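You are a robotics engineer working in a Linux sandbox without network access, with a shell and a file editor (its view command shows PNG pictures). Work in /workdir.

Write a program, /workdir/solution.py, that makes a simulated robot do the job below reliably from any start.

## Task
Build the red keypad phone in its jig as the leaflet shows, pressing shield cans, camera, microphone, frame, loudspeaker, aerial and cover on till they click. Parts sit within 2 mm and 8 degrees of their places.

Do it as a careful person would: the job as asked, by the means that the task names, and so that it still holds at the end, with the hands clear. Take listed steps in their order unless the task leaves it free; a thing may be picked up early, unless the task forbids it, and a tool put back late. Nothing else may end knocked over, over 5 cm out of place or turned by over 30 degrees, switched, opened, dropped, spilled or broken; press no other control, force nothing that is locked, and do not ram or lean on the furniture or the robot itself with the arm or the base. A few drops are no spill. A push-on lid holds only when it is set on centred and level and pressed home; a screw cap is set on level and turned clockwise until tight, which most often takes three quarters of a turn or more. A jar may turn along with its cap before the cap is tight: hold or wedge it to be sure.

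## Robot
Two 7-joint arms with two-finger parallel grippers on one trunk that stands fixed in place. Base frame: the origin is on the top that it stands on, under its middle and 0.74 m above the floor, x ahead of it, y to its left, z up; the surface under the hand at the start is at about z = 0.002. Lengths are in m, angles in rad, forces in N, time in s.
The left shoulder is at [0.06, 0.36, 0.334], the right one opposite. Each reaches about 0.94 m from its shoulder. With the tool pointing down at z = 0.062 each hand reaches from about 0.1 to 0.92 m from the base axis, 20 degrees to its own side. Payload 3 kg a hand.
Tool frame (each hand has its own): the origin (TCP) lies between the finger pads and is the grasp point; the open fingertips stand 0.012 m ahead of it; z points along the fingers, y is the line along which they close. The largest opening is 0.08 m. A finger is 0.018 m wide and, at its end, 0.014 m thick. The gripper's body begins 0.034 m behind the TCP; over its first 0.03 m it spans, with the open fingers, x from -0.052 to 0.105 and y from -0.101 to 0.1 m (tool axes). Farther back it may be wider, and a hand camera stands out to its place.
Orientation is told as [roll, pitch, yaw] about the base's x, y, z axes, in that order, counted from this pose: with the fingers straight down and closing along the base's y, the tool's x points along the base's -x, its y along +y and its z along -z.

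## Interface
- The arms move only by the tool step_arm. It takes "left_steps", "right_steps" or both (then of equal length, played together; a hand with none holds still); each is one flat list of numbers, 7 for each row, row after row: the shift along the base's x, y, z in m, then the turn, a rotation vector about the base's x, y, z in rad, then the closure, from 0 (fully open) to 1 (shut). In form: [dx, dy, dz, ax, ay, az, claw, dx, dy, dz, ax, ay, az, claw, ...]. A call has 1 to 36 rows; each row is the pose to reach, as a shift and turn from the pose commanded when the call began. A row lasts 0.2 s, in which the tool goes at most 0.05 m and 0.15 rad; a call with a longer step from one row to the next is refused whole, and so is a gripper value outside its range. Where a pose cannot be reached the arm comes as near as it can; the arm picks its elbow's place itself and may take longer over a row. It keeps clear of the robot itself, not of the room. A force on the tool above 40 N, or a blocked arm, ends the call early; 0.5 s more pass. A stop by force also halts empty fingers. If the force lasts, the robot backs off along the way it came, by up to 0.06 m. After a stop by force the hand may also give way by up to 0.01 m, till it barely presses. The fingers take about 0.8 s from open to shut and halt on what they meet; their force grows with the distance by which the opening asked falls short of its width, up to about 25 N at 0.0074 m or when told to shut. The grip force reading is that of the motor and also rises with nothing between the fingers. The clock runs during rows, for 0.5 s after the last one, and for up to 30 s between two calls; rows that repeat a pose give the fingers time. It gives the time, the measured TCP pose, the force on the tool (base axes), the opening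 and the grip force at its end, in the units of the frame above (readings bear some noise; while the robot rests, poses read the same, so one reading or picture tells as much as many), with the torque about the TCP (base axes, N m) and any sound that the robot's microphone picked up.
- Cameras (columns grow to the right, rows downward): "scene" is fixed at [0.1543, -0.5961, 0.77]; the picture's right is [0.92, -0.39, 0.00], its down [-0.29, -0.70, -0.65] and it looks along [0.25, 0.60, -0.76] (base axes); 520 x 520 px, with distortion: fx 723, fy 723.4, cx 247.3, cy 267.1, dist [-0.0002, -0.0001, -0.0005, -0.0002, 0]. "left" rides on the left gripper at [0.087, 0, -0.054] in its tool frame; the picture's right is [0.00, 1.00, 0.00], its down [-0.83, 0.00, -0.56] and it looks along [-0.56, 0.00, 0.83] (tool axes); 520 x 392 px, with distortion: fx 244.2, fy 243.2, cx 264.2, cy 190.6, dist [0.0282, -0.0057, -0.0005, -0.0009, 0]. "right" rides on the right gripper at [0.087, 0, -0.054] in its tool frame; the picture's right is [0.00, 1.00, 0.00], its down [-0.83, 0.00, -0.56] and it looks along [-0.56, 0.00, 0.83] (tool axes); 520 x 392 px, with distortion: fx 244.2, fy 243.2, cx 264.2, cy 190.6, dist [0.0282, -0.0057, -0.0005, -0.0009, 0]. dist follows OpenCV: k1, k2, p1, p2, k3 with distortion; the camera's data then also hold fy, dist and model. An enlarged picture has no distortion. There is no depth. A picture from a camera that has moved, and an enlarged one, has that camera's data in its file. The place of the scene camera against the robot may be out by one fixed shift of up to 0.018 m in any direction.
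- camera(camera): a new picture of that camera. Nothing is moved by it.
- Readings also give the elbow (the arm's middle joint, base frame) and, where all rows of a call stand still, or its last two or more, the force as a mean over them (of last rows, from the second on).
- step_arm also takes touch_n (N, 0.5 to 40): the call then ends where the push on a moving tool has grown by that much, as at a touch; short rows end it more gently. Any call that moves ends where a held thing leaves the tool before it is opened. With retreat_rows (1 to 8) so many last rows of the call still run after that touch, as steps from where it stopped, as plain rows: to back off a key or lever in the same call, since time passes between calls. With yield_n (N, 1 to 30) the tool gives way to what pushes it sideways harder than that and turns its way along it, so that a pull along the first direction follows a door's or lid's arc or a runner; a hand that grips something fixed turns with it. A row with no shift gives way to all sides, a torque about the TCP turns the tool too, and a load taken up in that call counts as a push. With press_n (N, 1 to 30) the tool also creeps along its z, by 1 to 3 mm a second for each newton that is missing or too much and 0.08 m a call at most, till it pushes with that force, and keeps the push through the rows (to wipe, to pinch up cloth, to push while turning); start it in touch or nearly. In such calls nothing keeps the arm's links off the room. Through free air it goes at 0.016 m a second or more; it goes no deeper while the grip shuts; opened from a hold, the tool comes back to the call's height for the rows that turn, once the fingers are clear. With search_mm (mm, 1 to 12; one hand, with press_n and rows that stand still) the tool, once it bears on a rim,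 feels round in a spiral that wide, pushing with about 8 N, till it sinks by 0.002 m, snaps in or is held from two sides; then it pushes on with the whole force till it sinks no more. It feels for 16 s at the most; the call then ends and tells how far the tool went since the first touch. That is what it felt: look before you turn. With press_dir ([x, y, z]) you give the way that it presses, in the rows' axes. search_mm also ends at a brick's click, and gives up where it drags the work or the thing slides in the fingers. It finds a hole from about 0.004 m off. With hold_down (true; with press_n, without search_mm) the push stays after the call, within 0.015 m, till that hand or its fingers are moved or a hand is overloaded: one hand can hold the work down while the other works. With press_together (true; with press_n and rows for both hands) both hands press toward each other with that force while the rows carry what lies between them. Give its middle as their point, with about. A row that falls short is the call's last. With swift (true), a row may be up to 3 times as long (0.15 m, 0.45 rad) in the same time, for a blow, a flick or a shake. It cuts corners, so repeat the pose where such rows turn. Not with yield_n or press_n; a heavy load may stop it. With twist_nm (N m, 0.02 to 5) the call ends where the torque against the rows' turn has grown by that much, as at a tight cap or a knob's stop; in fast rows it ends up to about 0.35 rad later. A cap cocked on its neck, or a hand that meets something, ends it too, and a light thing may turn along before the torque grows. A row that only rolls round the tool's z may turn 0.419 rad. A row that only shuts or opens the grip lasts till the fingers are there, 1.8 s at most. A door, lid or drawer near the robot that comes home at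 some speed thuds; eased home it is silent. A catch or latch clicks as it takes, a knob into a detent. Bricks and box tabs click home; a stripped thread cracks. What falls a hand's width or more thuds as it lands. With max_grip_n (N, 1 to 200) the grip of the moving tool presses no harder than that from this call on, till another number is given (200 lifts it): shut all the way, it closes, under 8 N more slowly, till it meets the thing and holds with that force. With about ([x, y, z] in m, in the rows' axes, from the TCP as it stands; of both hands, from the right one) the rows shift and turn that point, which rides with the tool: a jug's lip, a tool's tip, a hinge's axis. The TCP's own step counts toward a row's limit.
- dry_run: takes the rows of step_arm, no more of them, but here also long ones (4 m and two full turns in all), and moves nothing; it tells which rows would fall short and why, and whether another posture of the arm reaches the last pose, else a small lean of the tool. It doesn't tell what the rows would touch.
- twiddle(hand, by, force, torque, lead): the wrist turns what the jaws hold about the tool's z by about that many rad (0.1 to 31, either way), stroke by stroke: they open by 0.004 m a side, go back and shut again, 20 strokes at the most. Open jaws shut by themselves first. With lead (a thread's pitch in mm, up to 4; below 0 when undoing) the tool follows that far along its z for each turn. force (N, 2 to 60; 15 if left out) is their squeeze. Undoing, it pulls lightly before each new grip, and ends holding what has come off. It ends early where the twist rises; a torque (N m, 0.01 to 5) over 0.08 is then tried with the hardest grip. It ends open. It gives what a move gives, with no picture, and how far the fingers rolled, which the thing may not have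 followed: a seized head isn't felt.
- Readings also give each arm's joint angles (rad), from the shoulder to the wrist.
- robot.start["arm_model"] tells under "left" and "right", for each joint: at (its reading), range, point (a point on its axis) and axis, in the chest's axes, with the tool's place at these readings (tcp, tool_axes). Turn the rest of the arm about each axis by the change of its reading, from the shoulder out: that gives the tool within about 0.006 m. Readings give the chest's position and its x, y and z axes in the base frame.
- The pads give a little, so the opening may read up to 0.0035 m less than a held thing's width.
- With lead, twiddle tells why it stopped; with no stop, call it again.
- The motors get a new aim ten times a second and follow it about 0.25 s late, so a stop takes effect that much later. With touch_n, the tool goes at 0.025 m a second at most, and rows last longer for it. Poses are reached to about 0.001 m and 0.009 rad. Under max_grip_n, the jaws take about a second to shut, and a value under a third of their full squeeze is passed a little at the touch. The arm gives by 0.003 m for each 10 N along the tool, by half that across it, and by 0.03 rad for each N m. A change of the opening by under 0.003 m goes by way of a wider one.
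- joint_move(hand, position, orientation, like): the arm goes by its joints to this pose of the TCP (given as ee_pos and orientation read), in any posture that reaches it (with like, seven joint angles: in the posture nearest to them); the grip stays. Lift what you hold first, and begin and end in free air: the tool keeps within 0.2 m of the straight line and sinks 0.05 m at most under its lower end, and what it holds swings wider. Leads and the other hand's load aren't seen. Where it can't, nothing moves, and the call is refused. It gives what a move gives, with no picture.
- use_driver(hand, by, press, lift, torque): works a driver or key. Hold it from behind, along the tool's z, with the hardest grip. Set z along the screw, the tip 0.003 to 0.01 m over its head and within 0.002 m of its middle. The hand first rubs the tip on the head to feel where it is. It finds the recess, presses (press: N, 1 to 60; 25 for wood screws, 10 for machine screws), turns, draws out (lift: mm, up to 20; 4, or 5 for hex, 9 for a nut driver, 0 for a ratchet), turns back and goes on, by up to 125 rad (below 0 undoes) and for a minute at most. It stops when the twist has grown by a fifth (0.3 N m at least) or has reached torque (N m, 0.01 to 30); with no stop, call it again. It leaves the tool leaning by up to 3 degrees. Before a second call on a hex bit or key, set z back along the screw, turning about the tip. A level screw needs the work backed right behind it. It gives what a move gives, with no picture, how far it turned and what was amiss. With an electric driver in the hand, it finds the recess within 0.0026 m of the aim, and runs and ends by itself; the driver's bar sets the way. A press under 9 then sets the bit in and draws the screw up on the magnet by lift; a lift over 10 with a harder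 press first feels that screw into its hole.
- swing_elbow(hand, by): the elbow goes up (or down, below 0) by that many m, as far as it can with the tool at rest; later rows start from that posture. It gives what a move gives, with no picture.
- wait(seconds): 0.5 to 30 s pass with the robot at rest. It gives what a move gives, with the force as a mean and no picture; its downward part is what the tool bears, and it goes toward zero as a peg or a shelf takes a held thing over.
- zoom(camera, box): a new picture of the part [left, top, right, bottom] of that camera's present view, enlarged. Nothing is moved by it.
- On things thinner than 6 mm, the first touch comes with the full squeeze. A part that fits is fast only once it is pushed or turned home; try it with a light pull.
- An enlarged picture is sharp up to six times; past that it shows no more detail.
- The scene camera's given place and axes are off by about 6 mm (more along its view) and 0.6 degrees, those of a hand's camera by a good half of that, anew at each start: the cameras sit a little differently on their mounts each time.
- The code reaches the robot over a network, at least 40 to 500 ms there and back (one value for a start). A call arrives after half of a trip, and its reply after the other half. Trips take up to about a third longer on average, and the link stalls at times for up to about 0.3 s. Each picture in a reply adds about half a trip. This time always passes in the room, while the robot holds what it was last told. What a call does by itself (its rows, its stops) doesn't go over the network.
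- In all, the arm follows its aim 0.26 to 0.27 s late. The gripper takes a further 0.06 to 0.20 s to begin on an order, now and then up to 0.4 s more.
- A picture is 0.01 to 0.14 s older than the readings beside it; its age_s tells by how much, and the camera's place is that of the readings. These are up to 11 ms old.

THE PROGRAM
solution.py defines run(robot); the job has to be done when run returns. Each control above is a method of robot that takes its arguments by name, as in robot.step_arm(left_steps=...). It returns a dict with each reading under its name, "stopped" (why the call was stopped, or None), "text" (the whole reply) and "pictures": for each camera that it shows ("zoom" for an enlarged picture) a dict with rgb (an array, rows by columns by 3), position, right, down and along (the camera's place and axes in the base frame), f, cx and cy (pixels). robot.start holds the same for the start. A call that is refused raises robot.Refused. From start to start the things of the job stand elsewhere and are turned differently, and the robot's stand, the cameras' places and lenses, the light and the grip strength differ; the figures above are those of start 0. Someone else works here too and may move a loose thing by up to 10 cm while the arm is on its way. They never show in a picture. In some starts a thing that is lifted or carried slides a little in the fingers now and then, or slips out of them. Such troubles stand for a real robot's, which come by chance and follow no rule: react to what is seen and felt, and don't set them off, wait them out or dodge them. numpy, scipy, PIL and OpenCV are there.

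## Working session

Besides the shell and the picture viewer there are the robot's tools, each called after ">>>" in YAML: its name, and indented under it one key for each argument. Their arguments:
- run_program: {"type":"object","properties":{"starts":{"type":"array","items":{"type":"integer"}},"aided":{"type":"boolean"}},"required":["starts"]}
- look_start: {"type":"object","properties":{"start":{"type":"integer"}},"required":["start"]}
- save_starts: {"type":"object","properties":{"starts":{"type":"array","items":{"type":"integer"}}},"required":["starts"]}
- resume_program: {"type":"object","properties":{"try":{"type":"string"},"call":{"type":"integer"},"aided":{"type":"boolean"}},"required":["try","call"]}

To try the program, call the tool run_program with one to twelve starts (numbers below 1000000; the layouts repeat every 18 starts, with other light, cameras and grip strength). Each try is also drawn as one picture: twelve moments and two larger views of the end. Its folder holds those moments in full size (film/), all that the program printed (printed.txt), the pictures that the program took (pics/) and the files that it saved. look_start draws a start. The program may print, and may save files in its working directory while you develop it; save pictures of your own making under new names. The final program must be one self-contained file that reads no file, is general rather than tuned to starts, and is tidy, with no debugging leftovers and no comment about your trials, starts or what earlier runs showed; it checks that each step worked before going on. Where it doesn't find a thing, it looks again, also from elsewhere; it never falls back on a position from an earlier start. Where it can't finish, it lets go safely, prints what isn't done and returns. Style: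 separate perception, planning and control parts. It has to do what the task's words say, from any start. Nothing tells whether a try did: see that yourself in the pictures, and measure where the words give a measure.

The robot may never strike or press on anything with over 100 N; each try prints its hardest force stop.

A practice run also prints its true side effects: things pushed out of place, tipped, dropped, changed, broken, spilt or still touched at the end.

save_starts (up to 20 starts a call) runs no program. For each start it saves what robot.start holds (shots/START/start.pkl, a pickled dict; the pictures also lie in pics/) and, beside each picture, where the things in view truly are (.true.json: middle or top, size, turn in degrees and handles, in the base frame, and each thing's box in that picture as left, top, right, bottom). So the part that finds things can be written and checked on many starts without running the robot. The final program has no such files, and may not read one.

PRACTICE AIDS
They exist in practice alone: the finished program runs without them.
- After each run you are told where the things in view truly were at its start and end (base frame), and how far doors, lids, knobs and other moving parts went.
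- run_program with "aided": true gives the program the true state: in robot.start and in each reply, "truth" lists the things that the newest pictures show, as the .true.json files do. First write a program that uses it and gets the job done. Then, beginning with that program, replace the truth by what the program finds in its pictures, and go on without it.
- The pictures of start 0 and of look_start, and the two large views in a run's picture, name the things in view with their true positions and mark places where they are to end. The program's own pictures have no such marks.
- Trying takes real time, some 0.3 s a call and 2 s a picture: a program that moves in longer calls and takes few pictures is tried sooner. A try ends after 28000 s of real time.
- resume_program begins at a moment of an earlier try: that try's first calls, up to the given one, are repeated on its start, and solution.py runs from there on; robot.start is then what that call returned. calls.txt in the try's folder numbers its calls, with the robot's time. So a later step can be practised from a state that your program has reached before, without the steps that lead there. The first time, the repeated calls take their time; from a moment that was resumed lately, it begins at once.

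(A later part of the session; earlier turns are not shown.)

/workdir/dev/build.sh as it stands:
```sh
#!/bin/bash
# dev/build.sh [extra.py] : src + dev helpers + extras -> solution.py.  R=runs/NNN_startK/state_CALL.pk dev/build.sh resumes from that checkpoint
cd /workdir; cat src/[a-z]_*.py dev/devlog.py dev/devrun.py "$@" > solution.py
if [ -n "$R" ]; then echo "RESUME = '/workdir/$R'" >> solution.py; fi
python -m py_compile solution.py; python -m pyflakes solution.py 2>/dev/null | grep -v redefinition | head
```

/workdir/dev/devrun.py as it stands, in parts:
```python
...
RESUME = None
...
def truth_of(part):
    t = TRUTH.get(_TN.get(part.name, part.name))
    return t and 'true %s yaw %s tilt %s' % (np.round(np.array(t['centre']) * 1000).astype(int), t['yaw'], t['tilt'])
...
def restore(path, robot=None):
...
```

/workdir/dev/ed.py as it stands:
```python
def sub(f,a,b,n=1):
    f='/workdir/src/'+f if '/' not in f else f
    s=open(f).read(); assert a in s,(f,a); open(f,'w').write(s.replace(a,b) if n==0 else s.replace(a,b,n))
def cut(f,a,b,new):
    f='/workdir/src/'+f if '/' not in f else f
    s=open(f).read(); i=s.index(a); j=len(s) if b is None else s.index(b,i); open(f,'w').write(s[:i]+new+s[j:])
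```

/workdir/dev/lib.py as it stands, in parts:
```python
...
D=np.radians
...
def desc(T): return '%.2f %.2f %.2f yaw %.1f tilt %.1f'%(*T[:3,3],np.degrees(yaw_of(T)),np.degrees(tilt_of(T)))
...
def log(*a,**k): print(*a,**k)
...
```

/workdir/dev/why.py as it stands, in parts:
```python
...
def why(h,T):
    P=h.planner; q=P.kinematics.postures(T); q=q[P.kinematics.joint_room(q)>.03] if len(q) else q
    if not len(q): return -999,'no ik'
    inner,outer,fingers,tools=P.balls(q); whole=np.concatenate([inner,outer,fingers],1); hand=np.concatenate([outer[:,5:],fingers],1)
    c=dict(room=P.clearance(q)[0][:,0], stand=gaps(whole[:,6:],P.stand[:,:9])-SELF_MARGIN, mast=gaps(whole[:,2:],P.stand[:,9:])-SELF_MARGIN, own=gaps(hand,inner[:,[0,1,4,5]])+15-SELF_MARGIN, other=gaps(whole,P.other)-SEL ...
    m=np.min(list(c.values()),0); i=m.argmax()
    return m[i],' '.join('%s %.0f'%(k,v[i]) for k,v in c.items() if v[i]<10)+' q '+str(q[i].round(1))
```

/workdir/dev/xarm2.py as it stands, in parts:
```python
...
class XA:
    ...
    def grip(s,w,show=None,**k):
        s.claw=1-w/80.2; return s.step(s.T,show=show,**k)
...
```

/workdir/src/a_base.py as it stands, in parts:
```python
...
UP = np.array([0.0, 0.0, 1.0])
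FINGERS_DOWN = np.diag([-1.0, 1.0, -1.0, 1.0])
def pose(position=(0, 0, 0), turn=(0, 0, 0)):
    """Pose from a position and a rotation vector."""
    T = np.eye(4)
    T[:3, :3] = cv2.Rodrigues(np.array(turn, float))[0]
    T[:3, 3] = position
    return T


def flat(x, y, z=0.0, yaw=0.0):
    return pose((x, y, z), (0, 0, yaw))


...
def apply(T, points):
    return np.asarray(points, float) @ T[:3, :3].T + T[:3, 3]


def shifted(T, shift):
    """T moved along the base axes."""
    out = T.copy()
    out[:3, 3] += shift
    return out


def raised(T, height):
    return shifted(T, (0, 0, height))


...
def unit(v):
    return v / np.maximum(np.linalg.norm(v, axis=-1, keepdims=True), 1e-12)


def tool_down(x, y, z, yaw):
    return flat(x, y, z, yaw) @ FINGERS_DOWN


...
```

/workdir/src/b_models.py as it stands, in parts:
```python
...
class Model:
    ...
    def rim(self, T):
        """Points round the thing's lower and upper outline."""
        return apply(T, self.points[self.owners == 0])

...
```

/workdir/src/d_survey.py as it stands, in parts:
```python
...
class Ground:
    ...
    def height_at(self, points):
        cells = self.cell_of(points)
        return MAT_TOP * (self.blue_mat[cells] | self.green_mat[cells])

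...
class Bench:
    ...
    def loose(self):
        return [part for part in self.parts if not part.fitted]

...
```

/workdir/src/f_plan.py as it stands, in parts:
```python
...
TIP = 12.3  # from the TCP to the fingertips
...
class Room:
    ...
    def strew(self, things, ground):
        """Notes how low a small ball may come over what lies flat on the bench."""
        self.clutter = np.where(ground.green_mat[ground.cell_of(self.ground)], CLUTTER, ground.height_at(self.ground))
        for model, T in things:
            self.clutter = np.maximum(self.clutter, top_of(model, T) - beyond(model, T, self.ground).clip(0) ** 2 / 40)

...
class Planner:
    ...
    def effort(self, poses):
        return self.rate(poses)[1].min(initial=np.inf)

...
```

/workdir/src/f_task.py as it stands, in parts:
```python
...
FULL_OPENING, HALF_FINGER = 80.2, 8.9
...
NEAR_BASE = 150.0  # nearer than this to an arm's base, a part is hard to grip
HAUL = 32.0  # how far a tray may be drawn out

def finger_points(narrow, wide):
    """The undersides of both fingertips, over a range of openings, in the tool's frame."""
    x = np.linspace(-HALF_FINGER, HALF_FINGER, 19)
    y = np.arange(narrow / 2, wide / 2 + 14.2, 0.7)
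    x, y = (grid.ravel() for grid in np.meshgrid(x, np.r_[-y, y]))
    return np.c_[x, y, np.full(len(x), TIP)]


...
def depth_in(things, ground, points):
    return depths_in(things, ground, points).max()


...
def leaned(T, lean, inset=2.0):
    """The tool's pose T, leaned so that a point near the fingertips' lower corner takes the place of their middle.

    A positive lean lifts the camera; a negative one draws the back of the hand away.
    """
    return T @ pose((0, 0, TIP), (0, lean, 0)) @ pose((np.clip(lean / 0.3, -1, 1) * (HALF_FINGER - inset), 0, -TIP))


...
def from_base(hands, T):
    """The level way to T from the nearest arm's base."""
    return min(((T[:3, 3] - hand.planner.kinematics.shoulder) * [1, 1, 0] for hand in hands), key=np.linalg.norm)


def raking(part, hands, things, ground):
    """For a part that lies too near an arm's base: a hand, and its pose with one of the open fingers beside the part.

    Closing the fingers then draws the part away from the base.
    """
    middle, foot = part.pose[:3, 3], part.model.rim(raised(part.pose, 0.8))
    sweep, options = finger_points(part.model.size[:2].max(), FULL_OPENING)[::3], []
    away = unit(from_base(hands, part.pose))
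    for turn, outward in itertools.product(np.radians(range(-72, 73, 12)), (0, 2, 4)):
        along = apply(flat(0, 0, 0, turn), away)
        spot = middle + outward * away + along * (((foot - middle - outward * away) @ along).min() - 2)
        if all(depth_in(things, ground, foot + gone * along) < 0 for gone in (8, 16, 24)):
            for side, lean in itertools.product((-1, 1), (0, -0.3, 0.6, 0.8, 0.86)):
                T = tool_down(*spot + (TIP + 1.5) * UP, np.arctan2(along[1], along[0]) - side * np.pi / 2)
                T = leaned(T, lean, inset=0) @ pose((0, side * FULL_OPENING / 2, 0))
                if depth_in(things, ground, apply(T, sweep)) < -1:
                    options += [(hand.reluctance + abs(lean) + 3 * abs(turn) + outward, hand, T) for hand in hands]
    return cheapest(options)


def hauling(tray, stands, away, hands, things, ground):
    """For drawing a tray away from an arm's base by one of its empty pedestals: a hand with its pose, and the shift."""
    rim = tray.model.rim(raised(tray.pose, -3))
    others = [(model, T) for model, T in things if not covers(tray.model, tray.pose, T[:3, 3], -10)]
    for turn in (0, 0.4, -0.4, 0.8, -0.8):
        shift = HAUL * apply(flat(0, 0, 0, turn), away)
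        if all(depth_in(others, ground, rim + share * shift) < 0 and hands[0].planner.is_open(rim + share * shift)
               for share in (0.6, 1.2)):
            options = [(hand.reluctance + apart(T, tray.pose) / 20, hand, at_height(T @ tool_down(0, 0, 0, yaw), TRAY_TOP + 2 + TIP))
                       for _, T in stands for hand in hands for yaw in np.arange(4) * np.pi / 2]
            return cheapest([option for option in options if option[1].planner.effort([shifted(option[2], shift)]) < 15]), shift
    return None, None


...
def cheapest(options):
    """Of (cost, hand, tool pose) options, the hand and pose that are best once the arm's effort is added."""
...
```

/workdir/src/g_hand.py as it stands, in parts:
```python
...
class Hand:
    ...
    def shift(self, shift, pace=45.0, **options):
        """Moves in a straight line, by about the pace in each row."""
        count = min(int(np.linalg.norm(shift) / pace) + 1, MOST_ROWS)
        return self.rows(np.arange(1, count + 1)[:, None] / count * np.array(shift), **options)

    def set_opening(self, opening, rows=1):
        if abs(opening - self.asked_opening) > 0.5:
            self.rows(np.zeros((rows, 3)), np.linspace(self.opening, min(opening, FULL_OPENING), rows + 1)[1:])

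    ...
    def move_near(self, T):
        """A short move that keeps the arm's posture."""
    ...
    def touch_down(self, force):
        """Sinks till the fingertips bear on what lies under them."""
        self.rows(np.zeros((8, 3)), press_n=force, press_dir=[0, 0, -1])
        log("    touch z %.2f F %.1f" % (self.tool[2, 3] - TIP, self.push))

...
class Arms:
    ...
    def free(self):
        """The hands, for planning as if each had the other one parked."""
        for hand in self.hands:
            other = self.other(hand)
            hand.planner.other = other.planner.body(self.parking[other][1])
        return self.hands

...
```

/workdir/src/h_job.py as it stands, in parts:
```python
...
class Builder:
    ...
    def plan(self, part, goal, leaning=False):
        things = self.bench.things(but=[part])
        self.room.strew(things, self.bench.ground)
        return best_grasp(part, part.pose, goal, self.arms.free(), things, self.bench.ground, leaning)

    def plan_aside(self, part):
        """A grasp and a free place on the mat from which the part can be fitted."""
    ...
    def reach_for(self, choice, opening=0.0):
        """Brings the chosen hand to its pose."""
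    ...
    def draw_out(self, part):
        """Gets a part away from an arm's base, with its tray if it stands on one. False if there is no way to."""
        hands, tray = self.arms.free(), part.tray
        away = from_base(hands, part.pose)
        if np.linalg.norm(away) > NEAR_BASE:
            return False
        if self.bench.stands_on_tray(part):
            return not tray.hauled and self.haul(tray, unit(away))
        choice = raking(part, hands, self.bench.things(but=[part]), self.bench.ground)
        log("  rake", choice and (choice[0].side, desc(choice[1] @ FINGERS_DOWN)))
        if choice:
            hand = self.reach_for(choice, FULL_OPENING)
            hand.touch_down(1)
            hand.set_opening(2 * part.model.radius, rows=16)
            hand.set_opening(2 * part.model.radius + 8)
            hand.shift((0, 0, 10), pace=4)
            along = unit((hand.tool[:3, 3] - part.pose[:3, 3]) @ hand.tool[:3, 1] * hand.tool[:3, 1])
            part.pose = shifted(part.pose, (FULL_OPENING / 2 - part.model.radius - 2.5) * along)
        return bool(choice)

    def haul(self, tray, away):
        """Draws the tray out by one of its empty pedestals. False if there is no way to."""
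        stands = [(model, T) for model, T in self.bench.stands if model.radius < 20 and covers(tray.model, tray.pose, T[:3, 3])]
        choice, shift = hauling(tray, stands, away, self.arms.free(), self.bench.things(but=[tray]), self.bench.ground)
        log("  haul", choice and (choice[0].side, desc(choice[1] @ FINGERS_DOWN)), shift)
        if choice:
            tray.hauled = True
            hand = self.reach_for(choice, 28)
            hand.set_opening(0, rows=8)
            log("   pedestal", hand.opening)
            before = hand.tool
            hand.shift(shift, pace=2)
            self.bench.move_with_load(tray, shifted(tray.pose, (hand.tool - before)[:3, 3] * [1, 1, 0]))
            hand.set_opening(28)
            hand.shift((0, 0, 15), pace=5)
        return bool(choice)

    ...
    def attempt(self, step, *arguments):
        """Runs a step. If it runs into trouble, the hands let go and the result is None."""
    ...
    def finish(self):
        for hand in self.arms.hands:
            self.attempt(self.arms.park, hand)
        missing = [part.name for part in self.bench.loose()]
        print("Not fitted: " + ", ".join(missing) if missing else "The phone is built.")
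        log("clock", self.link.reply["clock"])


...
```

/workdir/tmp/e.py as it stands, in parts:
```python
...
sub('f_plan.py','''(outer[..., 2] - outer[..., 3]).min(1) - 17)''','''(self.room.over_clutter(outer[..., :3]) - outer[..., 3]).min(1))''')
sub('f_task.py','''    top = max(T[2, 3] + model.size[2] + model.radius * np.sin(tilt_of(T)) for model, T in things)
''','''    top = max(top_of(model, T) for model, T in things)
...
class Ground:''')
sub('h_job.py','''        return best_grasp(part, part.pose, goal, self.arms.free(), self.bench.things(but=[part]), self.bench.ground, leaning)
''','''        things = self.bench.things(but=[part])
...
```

```bash
cd /workdir && cat tmp/t9.py; cat dev/x1.py; cat dev/devrun.py dev/devlog.py dev/off.py; cat dev/lib.py; ls runs/047_start7 | head -50; ls runs | tail -20
```

```text
exec(open('/workdir/dev/off.py').read()); exec(open('/workdir/dev/why.py').read())
b=restore('runs/045_start7/state_0440.pk')
p=b.bench.loose()[0]; hands=b.arms.free()
for xy in ((142.06,275.84),(155,270),(160,260)):
    p.pose=flat(*xy,0,D(-143.4)); things=b.bench.things(but=[p]); b.room.strew(things,b.bench.ground)
    t=time.time(); c=raking(p,hands,things,b.bench.ground); print(np.linalg.norm(from_base(hands,p.pose)),c and (c[0].side,desc(c[1]@FINGERS_DOWN),why(*c),c[0].planner.effort([c[1]]),c[0].planner.effort([hover(c[1]),c[1]])),time.time()-t)
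import re
def run(robot):
    b = restore(RESUME, robot); bench = b.bench
    p = bench.loose()[0]; p.pose = flat(142.06, 275.84, 0, D(-143.4))
    things = bench.things(but=[p]); b.room.strew(things, bench.ground)
    away = unit(np.array([142.06 - 60, 275.84 - 360, 0]))
    def tool(r, turn, lean):
        along = apply(flat(0, 0, 0, D(turn)), away); side = np.sign(turn)
        spot = np.array([60, 360, 0]) + r * away - 15 * along
        T = tool_down(*spot + (TIP + 3) * UP, np.arctan2(along[1], along[0]) - side * np.pi / 2)
        return leaned(T, lean, inset=0) @ pose((0, side * FULL_OPENING / 2, 0))
    hand = b.arms.use(b.arms.hands[0]); hand.set_opening(FULL_OPENING)
    for turn, lean, h in ((60, .86, 3), (60, .86, 20), (60, .86, 40), (60, .86, 80), (72, .86, 3), (72, .86, 40), (90, .77, 3), (90, .77, 40)):
        r0 = 140 if turn < 80 else 165
        T = raised(tool(r0, turn, lean), h)
        hand.go(T)
        rows = np.array([[*(-away * (5 + k)) / 1000, 0, 0, 0, 0] for k in range(36)])
        text = str(robot.dry_run(left_steps=rows.ravel().tolist()).get('left hand would fall short'))
        m = re.search(r'\(row (\d+)', text); last = r0
        for r in range(r0 - 6, 104, -2):
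            if not hand.move_joints(raised(tool(r, turn, lean), h), hand.joints): break
            last = r
        mine = next((r_ for r_ in range(r0, 95, -1) if hand.planner.effort([raised(tool(r_, turn, lean), h)]) == np.inf), None)
        log(turn, lean, h, 'step_arm', m and r0 - .5 - int(m.group(1)), 'joint_move', last, 'mine', mine + 1, hand.joints.round(1))
        hand.move_near(T)
    b.finish()

# ---- dev only: checkpoints and resuming ----
import copy, zlib
RESUME = None
_calls = [0]
_call = Link.call
def _counted(self, control, **a):
    r = _call(self, control, **a); _calls[0] += 1
    if r.get('heard'): log('      heard', r['heard'], 'at call', _calls[0], control)
    if r.get('stopped'): log('      stopped', r['stopped'], 'at call', _calls[0], control)
    for t in r.get('truth') or []: TRUTH[t['name']] = t
    return r
TRUTH = {}
_TN = {'torch': 'torch module', 'SIM card': 'sim card', 'battery': 'phone battery', 'camera': 'phone camera', 'loudspeaker': 'round loudspeaker'}
def truth_of(part):
    t = TRUTH.get(_TN.get(part.name, part.name))
    return t and 'true %s yaw %s tilt %s' % (np.round(np.array(t['centre']) * 1000).astype(int), t['yaw'], t['tilt'])
Link.call = _counted
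_install = Builder.install
def _save(b):
    things = [b.bench.jig, *b.bench.trays, *b.bench.parts]
    g = b.bench.ground
    st = dict(calls=_calls[0], start={k: v for k, v in b.start.items() if k != 'pictures'}, sounds=b.link.sounds,
              reply={k: v for k, v in b.link.reply.items() if k != 'pictures'},
              things={t.name: {k: v for k, v in vars(t).items() if k in ('pose', 'leads', 'fitted', 'failed_grasps', 'placed', 'clicked', 'presses', 'doubts', 'nudges', 'misses', 'guise_name', 'hauled')} for t in things},
              stands=[([t.name for t in things if t.model is m][0], T) for m, T in b.bench.stands],
              ground=(g.blue, g.green, g.blue_mat, g.green_mat), room=(b.room.far_wall, b.room.left_wall, b.room.heights.astype('f4')),
              hands=[dict(eye=vars(h.eye), other=h.planner.other, asked_opening=h.asked_opening, reluctance=h.reluctance, unfit=h in b.arms.unfit) for h in b.arms.hands])
    open('state_%04d.pk' % _calls[0], 'wb').write(zlib.compress(pickle.dumps(st), 1))
def _saving(self, part):
    _save(self); log(' -- try', part.name, truth_of(part), 'call', _calls[0], 'real %.0f' % (time.time() - _t0))
    return _install(self, part)
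Builder.install = _saving
_init = Builder.__init__
def _keeping(self, robot):
    _init(self, robot); self.start = robot.start
Builder.__init__ = _keeping
_t0 = time.time()
def restore(path, robot=None):
    st = pickle.loads(zlib.decompress(open(path, 'rb').read()))
    class R: start = dict(st['start'], pictures={'scene': {'position': [.1543, -.5961, .77]}})
    b = Builder(R); b.link.robot = robot; b.link.reply = st['reply']; b.link.sounds = set() if isinstance(st['sounds'], list) else st['sounds']; _calls[0] = st['calls']
    things = {t.name: t for t in [b.bench.jig, *b.bench.trays, *b.bench.parts]}
    for n, d in st['things'].items(): vars(things[n]).update(d)
    b.bench.stands = [(things[n].model, T) for n, T in st['stands']]
    g = b.bench.ground = Ground([]) if False else Ground.__new__(Ground)
    g.points = np.dstack([np.moveaxis(np.indices(g.SHAPE), 0, -1) * g.CELL + g.CORNER, np.full(g.SHAPE, MAT_TOP)])
    g.blue, g.green, g.blue_mat, g.green_mat = st['ground']; b.room.furnish(*st['room'])
    for h, d in zip(b.arms.hands, st['hands']):
        vars(h.eye).update(d['eye']); h.planner.other = d['other']; h.asked_opening = d['asked_opening']; h.reluctance = d['reluctance']
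        if d['unfit']: b.arms.unfit.append(h)
    b.arms.choose_parking(b.bench.jig.pose[:2, 3]); b.arms.working = min(b.arms.hands, key=lambda h: h.reluctance)
    for p in b.bench.parts: p.clicked = p.clicked or p.fitted
    return b
_run = run
def run(robot):
    if not RESUME: return _run(robot)
    b = restore(RESUME, robot); b.build(); b.finish()


import pickle, time
np.set_printoptions(suppress=True,linewidth=170,precision=2)
D=np.radians
def desc(T): return '%.2f %.2f %.2f yaw %.1f tilt %.1f'%(*T[:3,3],np.degrees(yaw_of(T)),np.degrees(tilt_of(T)))
def log(*a,**k): print(*a,**k)
_kept=[0]
def keep(name,views,**data):
    if not views: return
    _kept[0]+=1
    vs=[dict(jpg=cv2.imencode('.jpg',np.uint8(np.clip(np.exp(v.image)-19.5,0,255)),[1,97])[1],f=v.focal,cx=v.centre[0],cy=v.centre[1],tool=v.tool,opening=v.opening,mount=v.eye.mount,gain=v.eye.focal_gain) for v in views]
    pickle.dump(dict(views=vs,**data),open('%03d_%s.pkl'%(_kept[0],name.replace(' ','_')),'wb'))
# offline: restore a checkpoint
exec(open('/workdir/dev/lib.py').read())
exec(open('/workdir/dev/devrun.py').read())
def state(k,which=-1):
    fs=sorted(glob.glob(f'/workdir/runs/03[46]_start{k}/state_*.pk'))+sorted(glob.glob(f'/workdir/runs/039_start{k}/state_*.pk'))
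    return restore(fs[which]) if fs else None
import glob,pickle,sys,time
for f in sorted(glob.glob('/workdir/src/[a-z]_*.py')): exec(compile(open(f).read(),f,'exec'))
from PIL import Image
sys.path.insert(0,'/workdir/dev')
from mont import mont
np.set_printoptions(suppress=True,linewidth=170,precision=2)
D=np.radians
def eye0():
    e=Eye(); e.mount=NOMINAL_MOUNT@pose((.78,.56,-4.66),np.array([-1.54,-3.38,2.88])/1000); return e
def loadview(f,eye,bias=(-1.04,-.63,-.15,1.08e-3,.69e-3,-.21e-3)):
    p=pickle.load(open(f,'rb')); C=np.eye(4); C[:3,:3]=Rotation.from_matrix(np.array([p['right'],p['down'],p['along']]).T).as_matrix(); C[:3,3]=np.array(p['position'])*1000
    b=np.array(bias); C[:3,:3]=pose(turn=-b[3:])[:3,:3]@C[:3,:3]; C[:3,3]-=b[:3]
    v=View(p,eye,C@inverse(NOMINAL_MOUNT),1000*p.get('width',.08)); v.name=f.split('/')[-1]; return v
def rgb(v,g=1): return (255*(np.clip(np.exp(v.image)-20,0,255)/255)**(1/g)).astype('u1')
def overlay(v,items,g=1,cover=()):
    im=rgb(v,g).copy()
    for m,T in items:
        t=Trace(m,T,v,.6,cover); o,w=t.nearest(.25)
        for u,wi in zip(t.pixels,w): cv2.circle(im,(int(u[0]*16),int(u[1]*16)),18,(0,255,0) if wi>.4 else (255,0,255),-1,cv2.LINE_AA,4)
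    return im
def desc(T): return '%.2f %.2f %.2f yaw %.1f tilt %.1f'%(*T[:3,3],np.degrees(yaw_of(T)),np.degrees(tilt_of(T)))
def loadv2(f,eye):
    p=pickle.load(open(f,'rb')); v=View(p,eye,p['tool'],1000*p['width']); v.name=f.split('/')[-1]; return v
def ortho(v,T,x0,x1,y0,y1,z,res=.1):
    g=np.mgrid[y1:y0:-res,x0:x1:res]; P=apply(T,np.dstack([g[1],g[0],np.full(g[0].shape,z)])); px=v.project(P)
    ok=np.all((px>0)&(px<PICTURE-1),-1); return v.sample(px),ok
def log(*a,**k): print(*a,**k)
NAMES={'front shell':'shell','keypad':'keypad','display':'display','earpiece':'earpiece','circuit board':'board','vibration motor':'motor','earphone jack':'jack','torch module':'torch','sim card':'sim','phone battery':'battery','large shield can':'lcan','small shield can':'scan','phone camera':'camera','microphone':'microphone','inner frame':'frame','round loudspeaker':'speaker','aerial':'aerial','back cover':'cover'}
def survey(k):
    s=pickle.load(open(f'/workdir/surveys/{k}.pkl','rb')); eyes={'left':Eye(),'right':Eye()}
    s['V']=[]
    for st in s['st']:
        e=eyes[st['side']]; e.balance(st['views'][4]['rgb']); s['V'].append([View(d,e,d['tool'],1000*d['width']) for d in st['views']])
    return s
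def sheet_rgb(sh,g=1): 
    im=np.clip(np.exp(sh.image)-20,0,255)*sh.valid[...,None]; return np.ascontiguousarray(np.uint8(255*(im/255)**(1/g)).transpose(1,0,2)[::-1,::-1])
def truth_poses(s):
    out={}
    for n,t in s['truth'].items():
        if n in NAMES: out[NAMES[n]]=flat(t['centre'][0]*1000,t['centre'][1]*1000,t['foot_top_z'][0]*1000,D(t['yaw']))
    return out
M=dict(shell=shell_model(),earpiece=earpiece_model(),display=display_model(),keypad=keypad_model(),board=board_model(),scan=can_model(15,13,2.6),lcan=can_model(24,20,2.6),microphone=microphone_model(),camera=camera_model(),frame=frame_model(),aerial=aerial_model(),motor=motor_model(),speaker=loudspeaker_model(),sim=sim_model(),torch=torch_model(),jack=jack_model(),battery=battery_model(),cover=cover_model())
SHORT=dict(zip(['front shell','earpiece','display','keypad','circuit board','small shield can','large shield can','microphone','camera','inner frame','aerial','vibration motor','loudspeaker','SIM card','torch','earphone jack','battery','back cover'],M))
def keep(*a,**k): pass
def kept(f):
    d=pickle.load(open(f,'rb')); vs=[]
    for v in d['views']:
        e=Eye(); e.mount=v['mount']; e.focal_gain=v['gain']; vs.append(View(dict(v,rgb=cv2.imdecode(v['jpg'],1)),e,v['tool'],v['opening']))
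    d['views']=vs; return d
001_calibration_left.pkl
002_calibration_right.pkl
003_found_front_shell.pkl
004_held_front_shell.pkl
005_steep_front_shell.pkl
006_found_front_shell.pkl
007_steep_front_shell.pkl
008_found_front_shell.pkl
009_held_front_shell.pkl
010_held_front_shell.pkl
011_set_front_shell.pkl
012_found_earpiece.pkl
013_held_earpiece.pkl
014_held_earpiece.pkl
015_set_earpiece.pkl
016_found_display.pkl
017_held_display.pkl
018_set_display.pkl
019_steep_display.pkl
020_found_display.pkl
021_held_display.pkl
022_held_display.pkl
023_set_display.pkl
024_found_keypad.pkl
025_held_keypad.pkl
026_held_keypad.pkl
027_set_keypad.pkl
028_found_circuit_board.pkl
029_held_circuit_board.pkl
030_held_circuit_board.pkl
031_set_circuit_board.pkl
032_found_small_shield_can.pkl
033_held_small_shield_can.pkl
034_held_small_shield_can.pkl
035_set_small_shield_can.pkl
036_set_small_shield_can.pkl
037_found_large_shield_can.pkl
038_found_large_shield_can.pkl
039_found_large_shield_can.pkl
040_found_large_shield_can.pkl
041_found_large_shield_can.pkl
042_found_large_shield_can.pkl
043_found_large_shield_can.pkl
044_found_large_shield_can.pkl
045_found_large_shield_can.pkl
046_found_large_shield_can.pkl
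047_found_large_shield_can.pkl
048_found_large_shield_can.pkl
049_found_large_shield_can.pkl
050_found_large_shield_can.pkl
041_start9
042_start8
043_start8
044_start7
045_start1
045_start10
045_start11
045_start4
045_start5
045_start7
046_start7
047_start13
047_start16
047_start17
047_start4
047_start6
047_start7
048_start7
049_start7
050_start7
```

>>> look_start:
  start: 7

```text
clock: 0.0
left_ee_pos: [0.4315, 0.4749, 0.3494]
left_orientation: [0.0, 0.0, 0.0]
left_contact_force: [0.0, 1.0, -0.4]
left_torque: [-0.03, 0.0, 0.0]
left_width: 0.08
left_grasp_force: 0.0
left_joint angles: [-0.284, -0.504, -0.014, 2.529, -0.007, 1.117, -0.293]
left_elbow: [-0.016, 0.3379, 0.6528]
right_ee_pos: [0.6239, 0.0797, 0.2742]
right_orientation: [0.0, 0.0, 0.0]
right_contact_force: [-0.2, -0.3, -0.5]
right_torque: [0.02, -0.03, 0.0]
right_width: 0.0798
right_grasp_force: 0.0
right_joint angles: [0.648, 0.574, 0.019, 1.396, -0.012, 1.171, 0.668]
right_elbow: [0.2523, -0.2126, 0.5505]
chest position: [-0.0001, -0.0001, 0.3339]
chest axes: [[1.0, 0.0004, 0.0], [-0.0004, 1.0, 0.0], [0.0, 0.0, 1.0]]
pictures: runs/051_start7/pics/000_scene.png, runs/051_start7/pics/000_right.png, runs/051_start7/pics/000_left.png
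```

View /workdir/runs/051_start7/pics/000_scene.png

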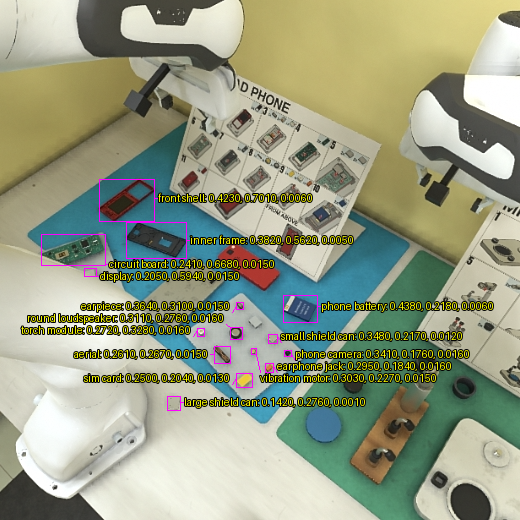

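```bash
cd /workdir && ls runs/047_start7 | tail -32; ls runs/048_start7 runs/049_start7 runs/050_start7; cat runs/050_start7/printed.txt | head -30; cat dev/why.py; cat dev/sum.sh
```

```text
052_found_large_shield_can.pkl
calls.txt
film
film.png
pics
printed.txt
solution.py
state_0117.pk
state_0143.pk
state_0202.pk
state_0237.pk
state_0256.pk
state_0264.pk
state_0375.pk
state_0423.pk
state_0479.pk
state_0551.pk
state_0577.pk
state_0605.pk
state_0637.pk
state_0669.pk
state_0702.pk
state_0732.pk
state_0762.pk
state_0794.pk
state_0824.pk
state_0854.pk
state_0886.pk
state_0915.pk
state_0944.pk
state_0973.pk
state_1002.pk
runs/048_start7:
calls.txt
film
film.png
pics
printed.txt
solution.py

runs/049_start7:
001_found_large_shield_can.pkl
002_found_large_shield_can.pkl
003_found_large_shield_can.pkl
004_found_large_shield_can.pkl
calls.txt
film
film.png
pics
printed.txt
solution.py
state_0440.pk
state_0463.pk
state_0493.pk
state_0512.pk
state_0515.pk
state_0517.pk

runs/050_start7:
calls.txt
film
film.png
pics
printed.txt
solution.py
refused
60 0.86 3 step_arm 114.5 joint_move 116 mine 114 [ 0.5  0.3  0.4  2.9 -0.6  0.9  0.2]
refused
60 0.86 20 step_arm 127.5 joint_move 128 mine 114 [ 0.4  0.3  0.4  2.9 -0.5  0.9  0.1]
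refused
60 0.86 40 step_arm 127.5 joint_move 128 mine 114 [ 0.3  0.2  0.6  2.9 -0.5  1.   0.1]
refused
60 0.86 80 step_arm 127.5 joint_move 128 mine 114 [ 0.6 -0.1  0.3  3.  -0.3  1.1 -0.1]
refused
72 0.86 3 step_arm 119.5 joint_move 120 mine 119 [ 0.6  0.3  0.2  2.9 -0.4  0.8  0.1]
refused
72 0.86 40 step_arm 122.5 joint_move 122 mine 115 [ 0.3  0.1  0.5  3.  -0.4  0.9  0.1]
Traceback (most recent call last):
  File "solution.py", line 2660, in run
    hand.go(T)
    ~~~~~~~^^^
  File "solution.py", line 1997, in go
    self.give_up(*poses)
    ~~~~~~~~~~~~^^^^^^^^
  File "solution.py", line 1971, in give_up
    raise Trouble(f"the {self.side} hand does not get there")
<run_path>.Trouble: the left hand does not get there
# why is a pose infeasible?
def why(h,T):
    P=h.planner; q=P.kinematics.postures(T); q=q[P.kinematics.joint_room(q)>.03] if len(q) else q
    if not len(q): return -999,'no ik'
    inner,outer,fingers,tools=P.balls(q); whole=np.concatenate([inner,outer,fingers],1); hand=np.concatenate([outer[:,5:],fingers],1)
    c=dict(room=P.clearance(q)[0][:,0], stand=gaps(whole[:,6:],P.stand[:,:9])-SELF_MARGIN, mast=gaps(whole[:,2:],P.stand[:,9:])-SELF_MARGIN, own=gaps(hand,inner[:,[0,1,4,5]])+15-SELF_MARGIN, other=gaps(whole,P.other)-SELF_MARGIN)
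    m=np.min(list(c.values()),0); i=m.argmax()
    return m[i],' '.join('%s %.0f'%(k,v[i]) for k,v in c.items() if v[i]<10)+' q '+str(q[i].round(1))
#!/bin/bash
# dev/sum.sh NNN : one summary per try
for d in /workdir/runs/$1_start*; do f=$d/printed.txt
echo "$(basename $d): snaps $(grep -o 'heard.*' $f | grep -o snap | wc -l) pops $(grep 'heard' $f | grep -c pop) tries $(grep -c ' -- try' $f) refused $(grep -c '^refused' $f) highcarry $(grep -c 'low None' $f) | $(tail -2 $f | tr '\n' ' ' | cut -c1-90)"
awk '/^== /{p=$0; sub(/ clock.*/,"",p)} /^(the |stopped|there|no hand|joint_move|step_arm|Traceback)/{print "      ",p,":",substr($0,1,110)} /heard/&&!/heard snap at/{print "      ",p,":",$0} /^  (haul|rake|slide)/{print "      ",p,":",$0}' $f | uniq -c | head -${2:-12}
done
```

```bash
cd /workdir && cat dev/ed.py; cat > tmp/t10.py <<'E'
exec(open('/workdir/dev/off.py').read()); exec(open('/workdir/dev/why.py').read())
b=restore('runs/047_start7/state_0479.pk')
p=b.bench.loose()[0]; hands=b.arms.free(); print(p.name, desc(p.pose))
g=b.bench.ground
for y in (240,276,310): print(y,[x for x in range(150,230,2) if g.height_at(np.array([[x,y,0.]]))[0]>0][:1])
for d in (0,10,19,28,38,48):
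    p.pose=flat(142.06+.81*d,275.84+.59*d,0,D(-143.4)); t=time.time()
    gr=b.plan(p,None,leaning=True)
    print(d,'r %.0f'%np.linalg.norm(from_base(hands,p.pose)),gr and (gr.hand.side,gr.grip.axis,'%.1f'%gr.cost,desc(gr.hold@FINGERS_DOWN)),'%.1f'%(time.time()-t))
    if gr:
        gr,goal=b.plan_aside(p); print('    aside',gr and (gr.hand.side,'%.1f'%gr.cost,desc(goal)),'%.1f'%(time.time()-t))
E
python tmp/t10.py
```

```text
def sub(f,a,b,n=1):
    f='/workdir/src/'+f if '/' not in f else f
    s=open(f).read(); assert a in s,(f,a); open(f,'w').write(s.replace(a,b) if n==0 else s.replace(a,b,n))
def cut(f,a,b,new):
    f='/workdir/src/'+f if '/' not in f else f
    s=open(f).read(); i=s.index(a); j=len(s) if b is None else s.index(b,i); open(f,'w').write(s[:i]+new+s[j:])
small shield can 347.70 217.30 11.30 yaw -99.5 tilt 0.0
240 [212]
276 [212]
310 [212]
0 r 118 None 0.1
10 r 120 None 0.1
19 r 122 None 0.3
28 r 125 None 0.4
38 r 129 None 0.7
48 r 133 None 0.7
```

```bash
cd /workdir && sed -i 's/state_0479/state_0551/' tmp/t10.py && python tmp/t10.py; grep -n -- "-- try" runs/047_start7/printed.txt | head -14
```

```text
large shield can 143.01 276.16 2.00 yaw -143.7 tilt 0.0
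240 [212]
276 [212]
310 [212]
0 r 118 None 1.7
10 r 120 None 1.7
19 r 122 None 1.7
28 r 125 ('left', 0, '23.5', '0.00 11.14 15.14 yaw 90.0 tilt 48.0') 1.8
    aside ('left', '26.1', '315.00 515.00 2.00 yaw -90.0 tilt 0.0') 6.7
38 r 129 None 1.8
48 r 133 ('left', 0, '23.9', '0.00 10.20 15.33 yaw 90.0 tilt 44.0') 1.7
    aside ('left', '26.3', '315.00 515.00 2.00 yaw -90.0 tilt 0.0') 6.4
26: -- try front shell true [423 701   6] yaw 90.0 tilt 0 call 117 real 199
38: -- try front shell true [390 500  16] yaw -9.0 tilt 6 call 143 real 239
54: -- try earpiece true [364 310  15] yaw -100.0 tilt 0 call 202 real 298
67: -- try display true [205 594  15] yaw -120.0 tilt 1 call 237 real 331
77: -- try display true [293 512   4] yaw -104.0 tilt 0 call 256 real 350
81: -- try display true [293 512   4] yaw -104.0 tilt 0 call 264 real 358
96: -- try keypad true [169 523  15] yaw -113.0 tilt 1 call 375 real 446
109: -- try circuit board true [241 668  15] yaw -114.0 tilt 1 call 423 real 483
123: -- try small shield can true [348 217  12] yaw -100.0 tilt 0 call 479 real 529
143: -- try large shield can true [142 276   1] yaw 36.0 tilt 0 call 551 real 597
165: -- try large shield can true [142 276   1] yaw 36.0 tilt 0 call 577 real 638
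187: -- try large shield can true [142 276   1] yaw 36.0 tilt 0 call 605 real 676
209: -- try large shield can true [142 276   1] yaw 36.0 tilt 0 call 637 real 719
231: -- try large shield can true [142 276   1] yaw 36.0 tilt 0 call 669 real 760
```

```bash
cd /workdir && cat > tmp/e1.py <<'E'
exec(open('dev/ed.py').read())
cut('f_task.py','def raking(','def hauling(','''def drift(part, aim, along):
    """The way that a part goes when a finger pushes it along a line through the aim: square to the side that is met."""
    model = part.model
    met = np.argmin(unit((model.rim(part.pose) - aim) * [1, 1, 0]) @ along)
    return -part.pose[:3, :3] @ model.normals[model.owners == 0][met]


def raking(part, hands, things, ground):
    """For a part that lies too near an arm's base: a hand, and its pose with one of the open fingers beside the part.

    Closing the fingers then pushes the part away from the base.
    """
    middle, foot = part.pose[:3, 3], part.model.rim(raised(part.pose, 0.8))
    sweep, options = finger_points(part.model.size[:2].max(), FULL_OPENING)[::3], []
    away = unit(from_base(hands, part.pose))
    for turn, outward in itertools.product(np.radians(range(-72, 73, 12)), (0, 2, 4)):
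        aim, along = middle + outward * away, apply(flat(0, 0, 0, turn), away)
        way, spot = drift(part, aim, along), aim + along * (((foot - aim) @ along).min() - 2)
        if way @ away > 0 and way @ along > 0.85 and all(depth_in(things, ground, foot + gone * way) < 0 for gone in (10, 20, 32)):
            for side, lean in itertools.product((-1, 1), (0, -0.3, 0.6, 0.8, 0.86)):
                T = tool_down(*spot + (TIP + 1.5) * UP, np.arctan2(along[1], along[0]) - side * np.pi / 2)
                T = leaned(T, lean, inset=0) @ pose((0, side * FULL_OPENING / 2, 0))
                if all(depth_in(things, ground, apply(there, sweep)) < -1 for there in (T, shifted(T, RAKE_RUN_UP * away + 3 * UP))):
                    options += [(hand.reluctance + abs(lean) + 3 * abs(turn) - 3 * way @ along + outward, hand, T) for hand in hands]
    return cheapest(options)


''')
sub('f_task.py','HAUL = 32.0','RAKE_RUN_UP = 22.0  # the hand comes in low from this far out, as an arm\'s base widens higher up\nHAUL = 32.0')
cut('h_job.py','        choice = raking(part','    def haul(','''        choice = raking(part, hands, self.bench.things(but=[part]), self.bench.ground)
        log("  rake", choice and (choice[0].side, desc(choice[1] @ FINGERS_DOWN)))
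        if choice:
            self.rake(part, *choice, RAKE_RUN_UP * unit(away))
        return bool(choice)

    def rake(self, part, hand, T, run_up):
        """Sets one open finger down beside the part, and pushes it by closing the fingers."""
        self.reach_for((hand, shifted(T, run_up + 3 * UP)), FULL_OPENING)
        try:
            hand.move_near(raised(T, 3))
            hand.move_near(T)
            hand.touch_down(1)
            hand.set_opening(2 * part.model.radius + 6, rows=16)
            hand.set_opening(2 * part.model.radius + 14)
            along = unit((T[:3, 3] - part.pose[:3, 3]) @ T[:3, 1] * T[:3, 1])
            part.pose = shifted(part.pose, (FULL_OPENING / 2 - part.model.radius - 6) * drift(part, part.pose[:3, 3], along))
        finally:
            hand.shift((0, 0, 5), pace=3)
            hand.shift(run_up + 3 * UP, pace=6)

''')
E
python tmp/e1.py; cat > tmp/t9.py <<'E'
exec(open('/workdir/dev/off.py').read()); exec(open('/workdir/dev/why.py').read())
b=restore('runs/047_start7/state_0551.pk')
p=b.bench.loose()[0]; hands=b.arms.free()
p.pose=flat(142.06,275.84,0,D(-143.4))
for i in range(6):
    things=b.bench.things(but=[p]); b.room.strew(things,b.bench.ground)
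    t=time.time(); c=raking(p,hands,things,b.bench.ground); print(desc(p.pose),'r %.0f'%np.linalg.norm(from_base(hands,p.pose)),c and (c[0].side,desc(c[1]@FINGERS_DOWN),why(*c),c[0].planner.effort([c[1]])),time.time()-t)
    gr=b.plan(p,p.mouth) or b.plan(p,None,leaning=True); print('    grasp',gr and (gr.hand.side,gr.grip.axis,'%.1f'%gr.cost,desc(gr.hold@FINGERS_DOWN)))
    if not c: break
    T=c[1]; along = unit((T[:3, 3] - p.pose[:3, 3]) @ T[:3, 1] * T[:3, 1]); p.pose=shifted(p.pose,18.5*drift(p,p.pose[:3,3],along))
E
python tmp/t9.py
```

```text
142.06 275.84 0.00 yaw -143.4 tilt 0.0 r 118 ('left', '147.06 252.15 16.27 yaw -3.6 tilt 49.3', (np.float64(0.18900200899656028), 'room 0 stand 1 q [ 1.6 -1.6 -2.2  2.8 -1.4  1.7  1.3]'), np.float64(11.496804175030267)) 2.178107738494873
    grasp None
153.09 260.99 0.00 yaw -143.4 tilt 0.0 r 136 ('left', '148.97 238.07 16.45 yaw -16.7 tilt 45.8', (np.float64(4.54368490033697), 'room 5 q [-0.7 -1.4  2.   2.8  1.4  1.9 -0.7]'), np.float64(4.368909746356938)) 1.4667906761169434
    grasp ('left', 0, '18.3', '0.00 11.14 15.14 yaw 90.0 tilt 48.0')
139.80 248.11 0.00 yaw -143.4 tilt 0.0 r 138 ('left', '137.40 224.98 16.45 yaw -12.4 tilt 45.8', (np.float64(6.70942850359744), 'room 7 q [ 1.9 -1.5 -2.1  2.8 -1.3  1.5  1.3]'), np.float64(4.049821643969601)) 2.583869457244873
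    grasp ('left', 0, '17.8', '0.00 11.14 15.14 yaw 90.0 tilt 48.0')
139.51 229.62 0.00 yaw -143.4 tilt 0.0 r 153 ('left', '135.45 206.69 16.45 yaw -16.5 tilt 45.8', (np.float64(6.720059573573177), 'room 7 q [-0.6 -1.4  2.   2.8  1.5  1.9 -0.6]'), np.float64(3.360890952326838)) 2.685948610305786
    grasp ('left', 0, '19.9', '0.00 -5.00 12.80 yaw 90.0 tilt 0.0')
126.23 216.74 0.00 yaw -143.4 tilt 0.0 r 158 ('left', '104.39 203.09 15.88 yaw 132.9 tilt 17.2', (np.float64(25.49693490966566), ' q [-1.7 -0.5  2.6  2.8 -2.2 -0.4 -0.8]'), np.float64(2.4950719642684644)) 2.6893839836120605
    grasp ('left', 0, '16.2', '0.00 -5.00 12.80 yaw 90.0 tilt 0.0')
111.38 205.71 0.00 yaw -143.4 tilt 0.0 r 163 ('left', '87.45 194.06 15.88 yaw 126.5 tilt 17.2', (np.float64(25.49433681838439), ' q [-1.7 -0.5  2.8  2.7 -2.4 -0.3 -0.6]'), np.float64(2.2697505324634486)) 3.0952939987182617
    grasp ('left', 0, '13.0', '0.00 -5.00 12.80 yaw 90.0 tilt 0.0')
```

```bash
cd /workdir && cat > dev/x2.py <<'E'
def run(robot):
    b = restore(RESUME, robot); p = b.bench.loose()[0]
    for _ in range(9):
        if b.attempt(b.install, p): break
    log(truth_of(p))
    b.finish()
E
R=runs/047_start7/state_0551.pk dev/build.sh dev/x2.py
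```

```text
(no output)
```

>>> resume_program:
  try: "047_start7"
  call: 551
  aided: true

```text
start 7: the program ran to its end; ended at 939 s after 113 calls; force stops 0; side effects: none; picture: runs/052_start7/film.png
truly, at the start (base frame, m): front shell middle [0.423, 0.701, 0.006], turned 90.0 degrees; display middle [0.205, 0.594, 0.015], turned -120.0 degrees; earpiece middle [0.364, 0.31, 0.015], turned -100.0 degrees; circuit board middle [0.241, 0.668, 0.015], turned -114.0 degrees; vibration motor middle [0.303, 0.227, 0.015], turned -100.0 degrees; earphone jack middle [0.295, 0.184, 0.016], turned -100.0 degrees; torch module middle [0.272, 0.328, 0.016], turned -100.0 degrees; sim card middle [0.25, 0.204, 0.013], turned -100.0 degrees; phone battery middle [0.438, 0.218, 0.006], turned 12.0 degrees; large shield can middle [0.142, 0.276, 0.001], turned 36.0 degrees; small shield can middle [0.348, 0.217, 0.012], turned -100.0 degrees; phone camera middle [0.341, 0.176, 0.016], turned -100.0 degrees; microphone middle [0.319, 0.322, 0.014], turned -100.0 degrees; inner frame middle [0.382, 0.562, 0.005], turned 15.0 degrees; round loudspeaker middle [0.311, 0.276, 0.016], turned -100.0 degrees; aerial middle [0.261, 0.267, 0.015], turned -100.0 degrees
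truly, at the end (base frame, m): front shell middle [0.448, 0.454, 0.017], turned -88.0 degrees; keypad middle [0.273, 0.426, 0.016], turned -90.0 degrees; earpiece middle [0.368, 0.42, 0.014], turned -91.0 degrees; circuit board middle [0.316, 0.42, 0.019], turned -90.0 degrees; vibration motor middle [0.303, 0.227, 0.015], turned -100.0 degrees; earphone jack middle [0.295, 0.184, 0.016], turned -100.0 degrees; torch module middle [0.272, 0.328, 0.016], turned -100.0 degrees; sim card middle [0.25, 0.204, 0.013], turned -100.0 degrees; phone battery middle [0.438, 0.218, 0.006], turned 12.0 degrees; large shield can middle [0.138, 0.254, 0.001], turned 32.0 degrees; small shield can middle [0.345, 0.406, 0.02], turned -90.0 degrees; phone camera middle [0.341, 0.176, 0.016], turned -100.0 degrees; microphone middle [0.319, 0.322, 0.014], turned -100.0 degrees; inner frame middle [0.382, 0.562, 0.005], turned 15.0 degrees; round loudspeaker middle [0.311, 0.276, 0.016], turned -100.0 degrees; aerial middle [0.261, 0.267, 0.015], turned -100.0 degrees
, '0.04'] 0.16 -0.23 -0.00 yaw 179.9 tilt 0.0
   found 141.95 276.04 -0.44 yaw -143.4 tilt 0.2 sup 0.79 like 1.00
  rake ('left', '147.57 252.03 16.27 yaw -3.5 tilt 49.3')
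the left hand does not get there
 -- try large shield can true [142 276   1] yaw 36.0 tilt 0 call 592 real 390
  plan large shield can 142.52 275.71 -0.00 yaw -143.4 tilt 0.0 aside None
   steep 0.56 ['0.55'] 0.53 -0.29 0.00 yaw -0.1 tilt 0.0
   found 141.92 275.67 -0.12 yaw -143.2 tilt 0.3 sup 0.82 like 1.00
  rake None
  plan large shield can 142.15 275.62 -0.00 yaw -143.3 tilt 0.0 aside None
there is no way to grip the large shield can
 -- try large shield can true [142 276   1] yaw 36.0 tilt 0 call 600 real 412
  plan large shield can 142.15 275.62 -0.00 yaw -143.3 tilt 0.0 aside None
   steep 0.56 ['0.55', '0.04'] -0.08 -0.22 0.00 yaw -0.2 tilt 0.0
   found 142.01 275.88 -0.17 yaw -143.4 tilt 0.2 sup 0.83 like 1.00
  rake ('left', '147.20 252.04 16.27 yaw -3.6 tilt 49.3')
the left hand does not get there
 -- try large shield can true [142 276   1] yaw 36.0 tilt 0 call 611 real 435
  plan large shield can 142.19 275.73 -0.00 yaw -143.3 tilt 0.0 aside None
   steep 0.57 ['0.55'] -0.11 0.03 0.00 yaw -0.1 tilt 0.0
   found 142.15 275.87 -0.41 yaw -143.4 tilt 0.2 sup 0.83 like 1.00
  rake ('left', '146.71 251.86 16.45 yaw -3.6 tilt 45.8')
    touch z 2.70 F 0.6
 -- try large shield can true [138 254   1] yaw 32.0 tilt 0 call 632 real 469
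  plan large shield can 153.95 260.17 -0.00 yaw -143.4 tilt 0.0 aside ('left', 0, 'cost 20.8 open 30 turn 0', '0.00 11.14 15.14 yaw 90.0 tilt 48.0')
refused
refused
refused
refused
   steep 0.01 ['0.65', '0.09'] 15.85 -4.79 -0.00 yaw 175.8 tilt 0.0
   found 138.35 254.49 0.01 yaw -147.6 tilt 0.3 sup 0.78 like 1.00
  rake ('left', '138.53 230.57 16.27 yaw -11.4 tilt 49.3')
the left hand does not get there
 -- try large shield can true [138 254   1] yaw 32.0 tilt 0 call 650 real 504
  plan large shield can 138.21 254.29 -0.00 yaw -147.4 tilt 0.0 aside ('left', 0, 'cost 21.9 open 30 turn 0', '0.00 11.14 15.14 yaw 90.0 tilt 48.0')
   steep 0.46 ['0.63', '0.08', '0.07'] -0.06 0.14 -0.00 yaw 179.9 tilt 0.0
   found 138.30 254.20 -0.01 yaw -147.7 tilt 0.8 sup 0.74 like 0.99
  rake ('left', '138.48 230.34 16.27 yaw -11.5 tilt 49.3')
the left hand does not get there
true [138 254   1] yaw 32.0 tilt 0
Not fitted: large shield can, microphone, camera, inner frame, aerial, vibration motor, loudspeaker, SIM card, torch, earphone jack, battery, back cover
clock 938.5
```

```bash
cd /workdir && head -30 runs/052_start7/printed.txt; sed -n 550,670p runs/052_start7/calls.txt | cut -c1-230 | grep -v zoom | head -90
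```

```text
 -- try large shield can None call 551 real 298
  plan large shield can 143.01 276.16 2.00 yaw -143.7 tilt 0.0 aside None
   steep 0.50 ['0.50', '0.04'] 0.42 0.84 -0.00 yaw 0.1 tilt 0.0
   found 142.30 275.77 -0.03 yaw -143.4 tilt 0.3 sup 0.80 like 1.00
  rake ('left', '147.54 252.18 16.27 yaw -3.5 tilt 49.3')
the left hand does not get there
 -- try large shield can true [142 276   1] yaw 36.0 tilt 0 call 562 real 323
  plan large shield can 142.47 275.86 -0.00 yaw -143.4 tilt 0.0 aside None
   steep 0.55 ['0.55', '0.04'] 0.17 -0.22 -0.00 yaw 180.0 tilt 0.0
   found 142.11 275.99 -0.24 yaw -143.4 tilt 0.1 sup 0.83 like 1.00
  rake ('left', '147.33 252.05 16.27 yaw -3.6 tilt 49.3')
the left hand does not get there
 -- try large shield can true [142 276   1] yaw 36.0 tilt 0 call 572 real 345
  plan large shield can 142.30 275.73 -0.00 yaw -143.4 tilt 0.0 aside None
   steep 0.55 ['0.54', '0.04'] 0.09 -0.14 0.00 yaw -0.2 tilt 0.0
   found 142.15 275.82 -0.08 yaw -143.4 tilt 0.2 sup 0.82 like 1.00
  rake ('left', '147.35 252.12 16.27 yaw -3.5 tilt 49.3')
the left hand does not get there
 -- try large shield can true [142 276   1] yaw 36.0 tilt 0 call 582 real 368
  plan large shield can 142.32 275.80 0.00 yaw -143.4 tilt 0.0 aside None
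   steep 0.54 ['0.55', '0.04'] 0.16 -0.23 -0.00 yaw 179.9 tilt 0.0
   found 141.95 276.04 -0.44 yaw -143.4 tilt 0.2 sup 0.79 like 1.00
  rake ('left', '147.57 252.03 16.27 yaw -3.5 tilt 49.3')
the left hand does not get there
 -- try large shield can true [142 276   1] yaw 36.0 tilt 0 call 592 real 390
  plan large shield can 142.52 275.71 -0.00 yaw -143.4 tilt 0.0 aside None
   steep 0.56 ['0.55'] 0.53 -0.29 0.00 yaw -0.1 tilt 0.0
   found 141.92 275.67 -0.12 yaw -143.2 tilt 0.3 sup 0.82 like 1.00
  rake None
  plan large shield can 142.15 275.62 -0.00 yaw -143.3 tilt 0.0 aside None
552 652.0 s joint_move
553 657.8 s joint_move
554 661.7 s joint_move
555 662.9 s wait
557 665.0 s joint_move
558 667.1 s joint_move
559 668.2 s wait
561 674.7 s joint_move
562 677.1 s joint_move
563 686.0 s joint_move
564 689.1 s joint_move
565 690.2 s wait
567 693.1 s joint_move
568 694.5 s joint_move
569 695.7 s wait
571 702.2 s joint_move
572 704.6 s joint_move
573 713.4 s joint_move
574 716.7 s joint_move
575 717.9 s wait
577 721.1 s joint_move
578 722.4 s joint_move
579 723.6 s wait
581 729.4 s joint_move
582 731.9 s joint_move
583 739.8 s joint_move
584 743.5 s joint_move
585 744.6 s wait
587 746.8 s joint_move
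588 748.7 s joint_move
589 749.8 s wait
591 756.0 s joint_move
592 758.6 s joint_move
593 768.4 s joint_move
594 770.9 s joint_move
595 772.1 s wait
597 775.7 s joint_move
598 777.0 s joint_move
599 778.2 s wait
601 792.1 s joint_move
602 793.3 s joint_move
603 794.4 s wait
605 796.5 s joint_move
606 798.5 s joint_move
607 799.7 s wait
609 805.2 s joint_move
610 808.0 s joint_move
611 810.5 s joint_move
612 819.0 s joint_move
613 822.5 s joint_move
614 823.6 s wait
616 825.6 s joint_move
617 827.7 s joint_move
618 828.8 s wait
620 835.2 s joint_move
621 837.3 s joint_move
622 838.6 s joint_move
623 840.1 s joint_move
624 842.6 s joint_move
625 843.7 s joint_move
626 844.7 s joint_move
627 845.6 s joint_move
628 847.8 s step_arm
629 851.7 s step_arm
630 852.7 s step_arm
631 853.8 s step_arm
632 855.3 s step_arm
633 863.2 s step_arm
634 865.0 s joint_move
635 867.5 s joint_move
636 870.5 s joint_move
637 872.4 s joint_move
638 873.9 s joint_move
639 878.5 s joint_move
640 884.9 s joint_move
641 886.3 s joint_move
642 887.3 s joint_move
643 888.4 s wait
645 890.5 s joint_move
646 891.9 s joint_move
647 896.9 s joint_move
648 898.2 s joint_move
649 899.3 s wait
651 911.8 s joint_move
652 916.1 s joint_move
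653 917.2 s wait
655 922.2 s joint_move
656 923.5 s joint_move
657 924.6 s wait
659 935.9 s joint_move
```

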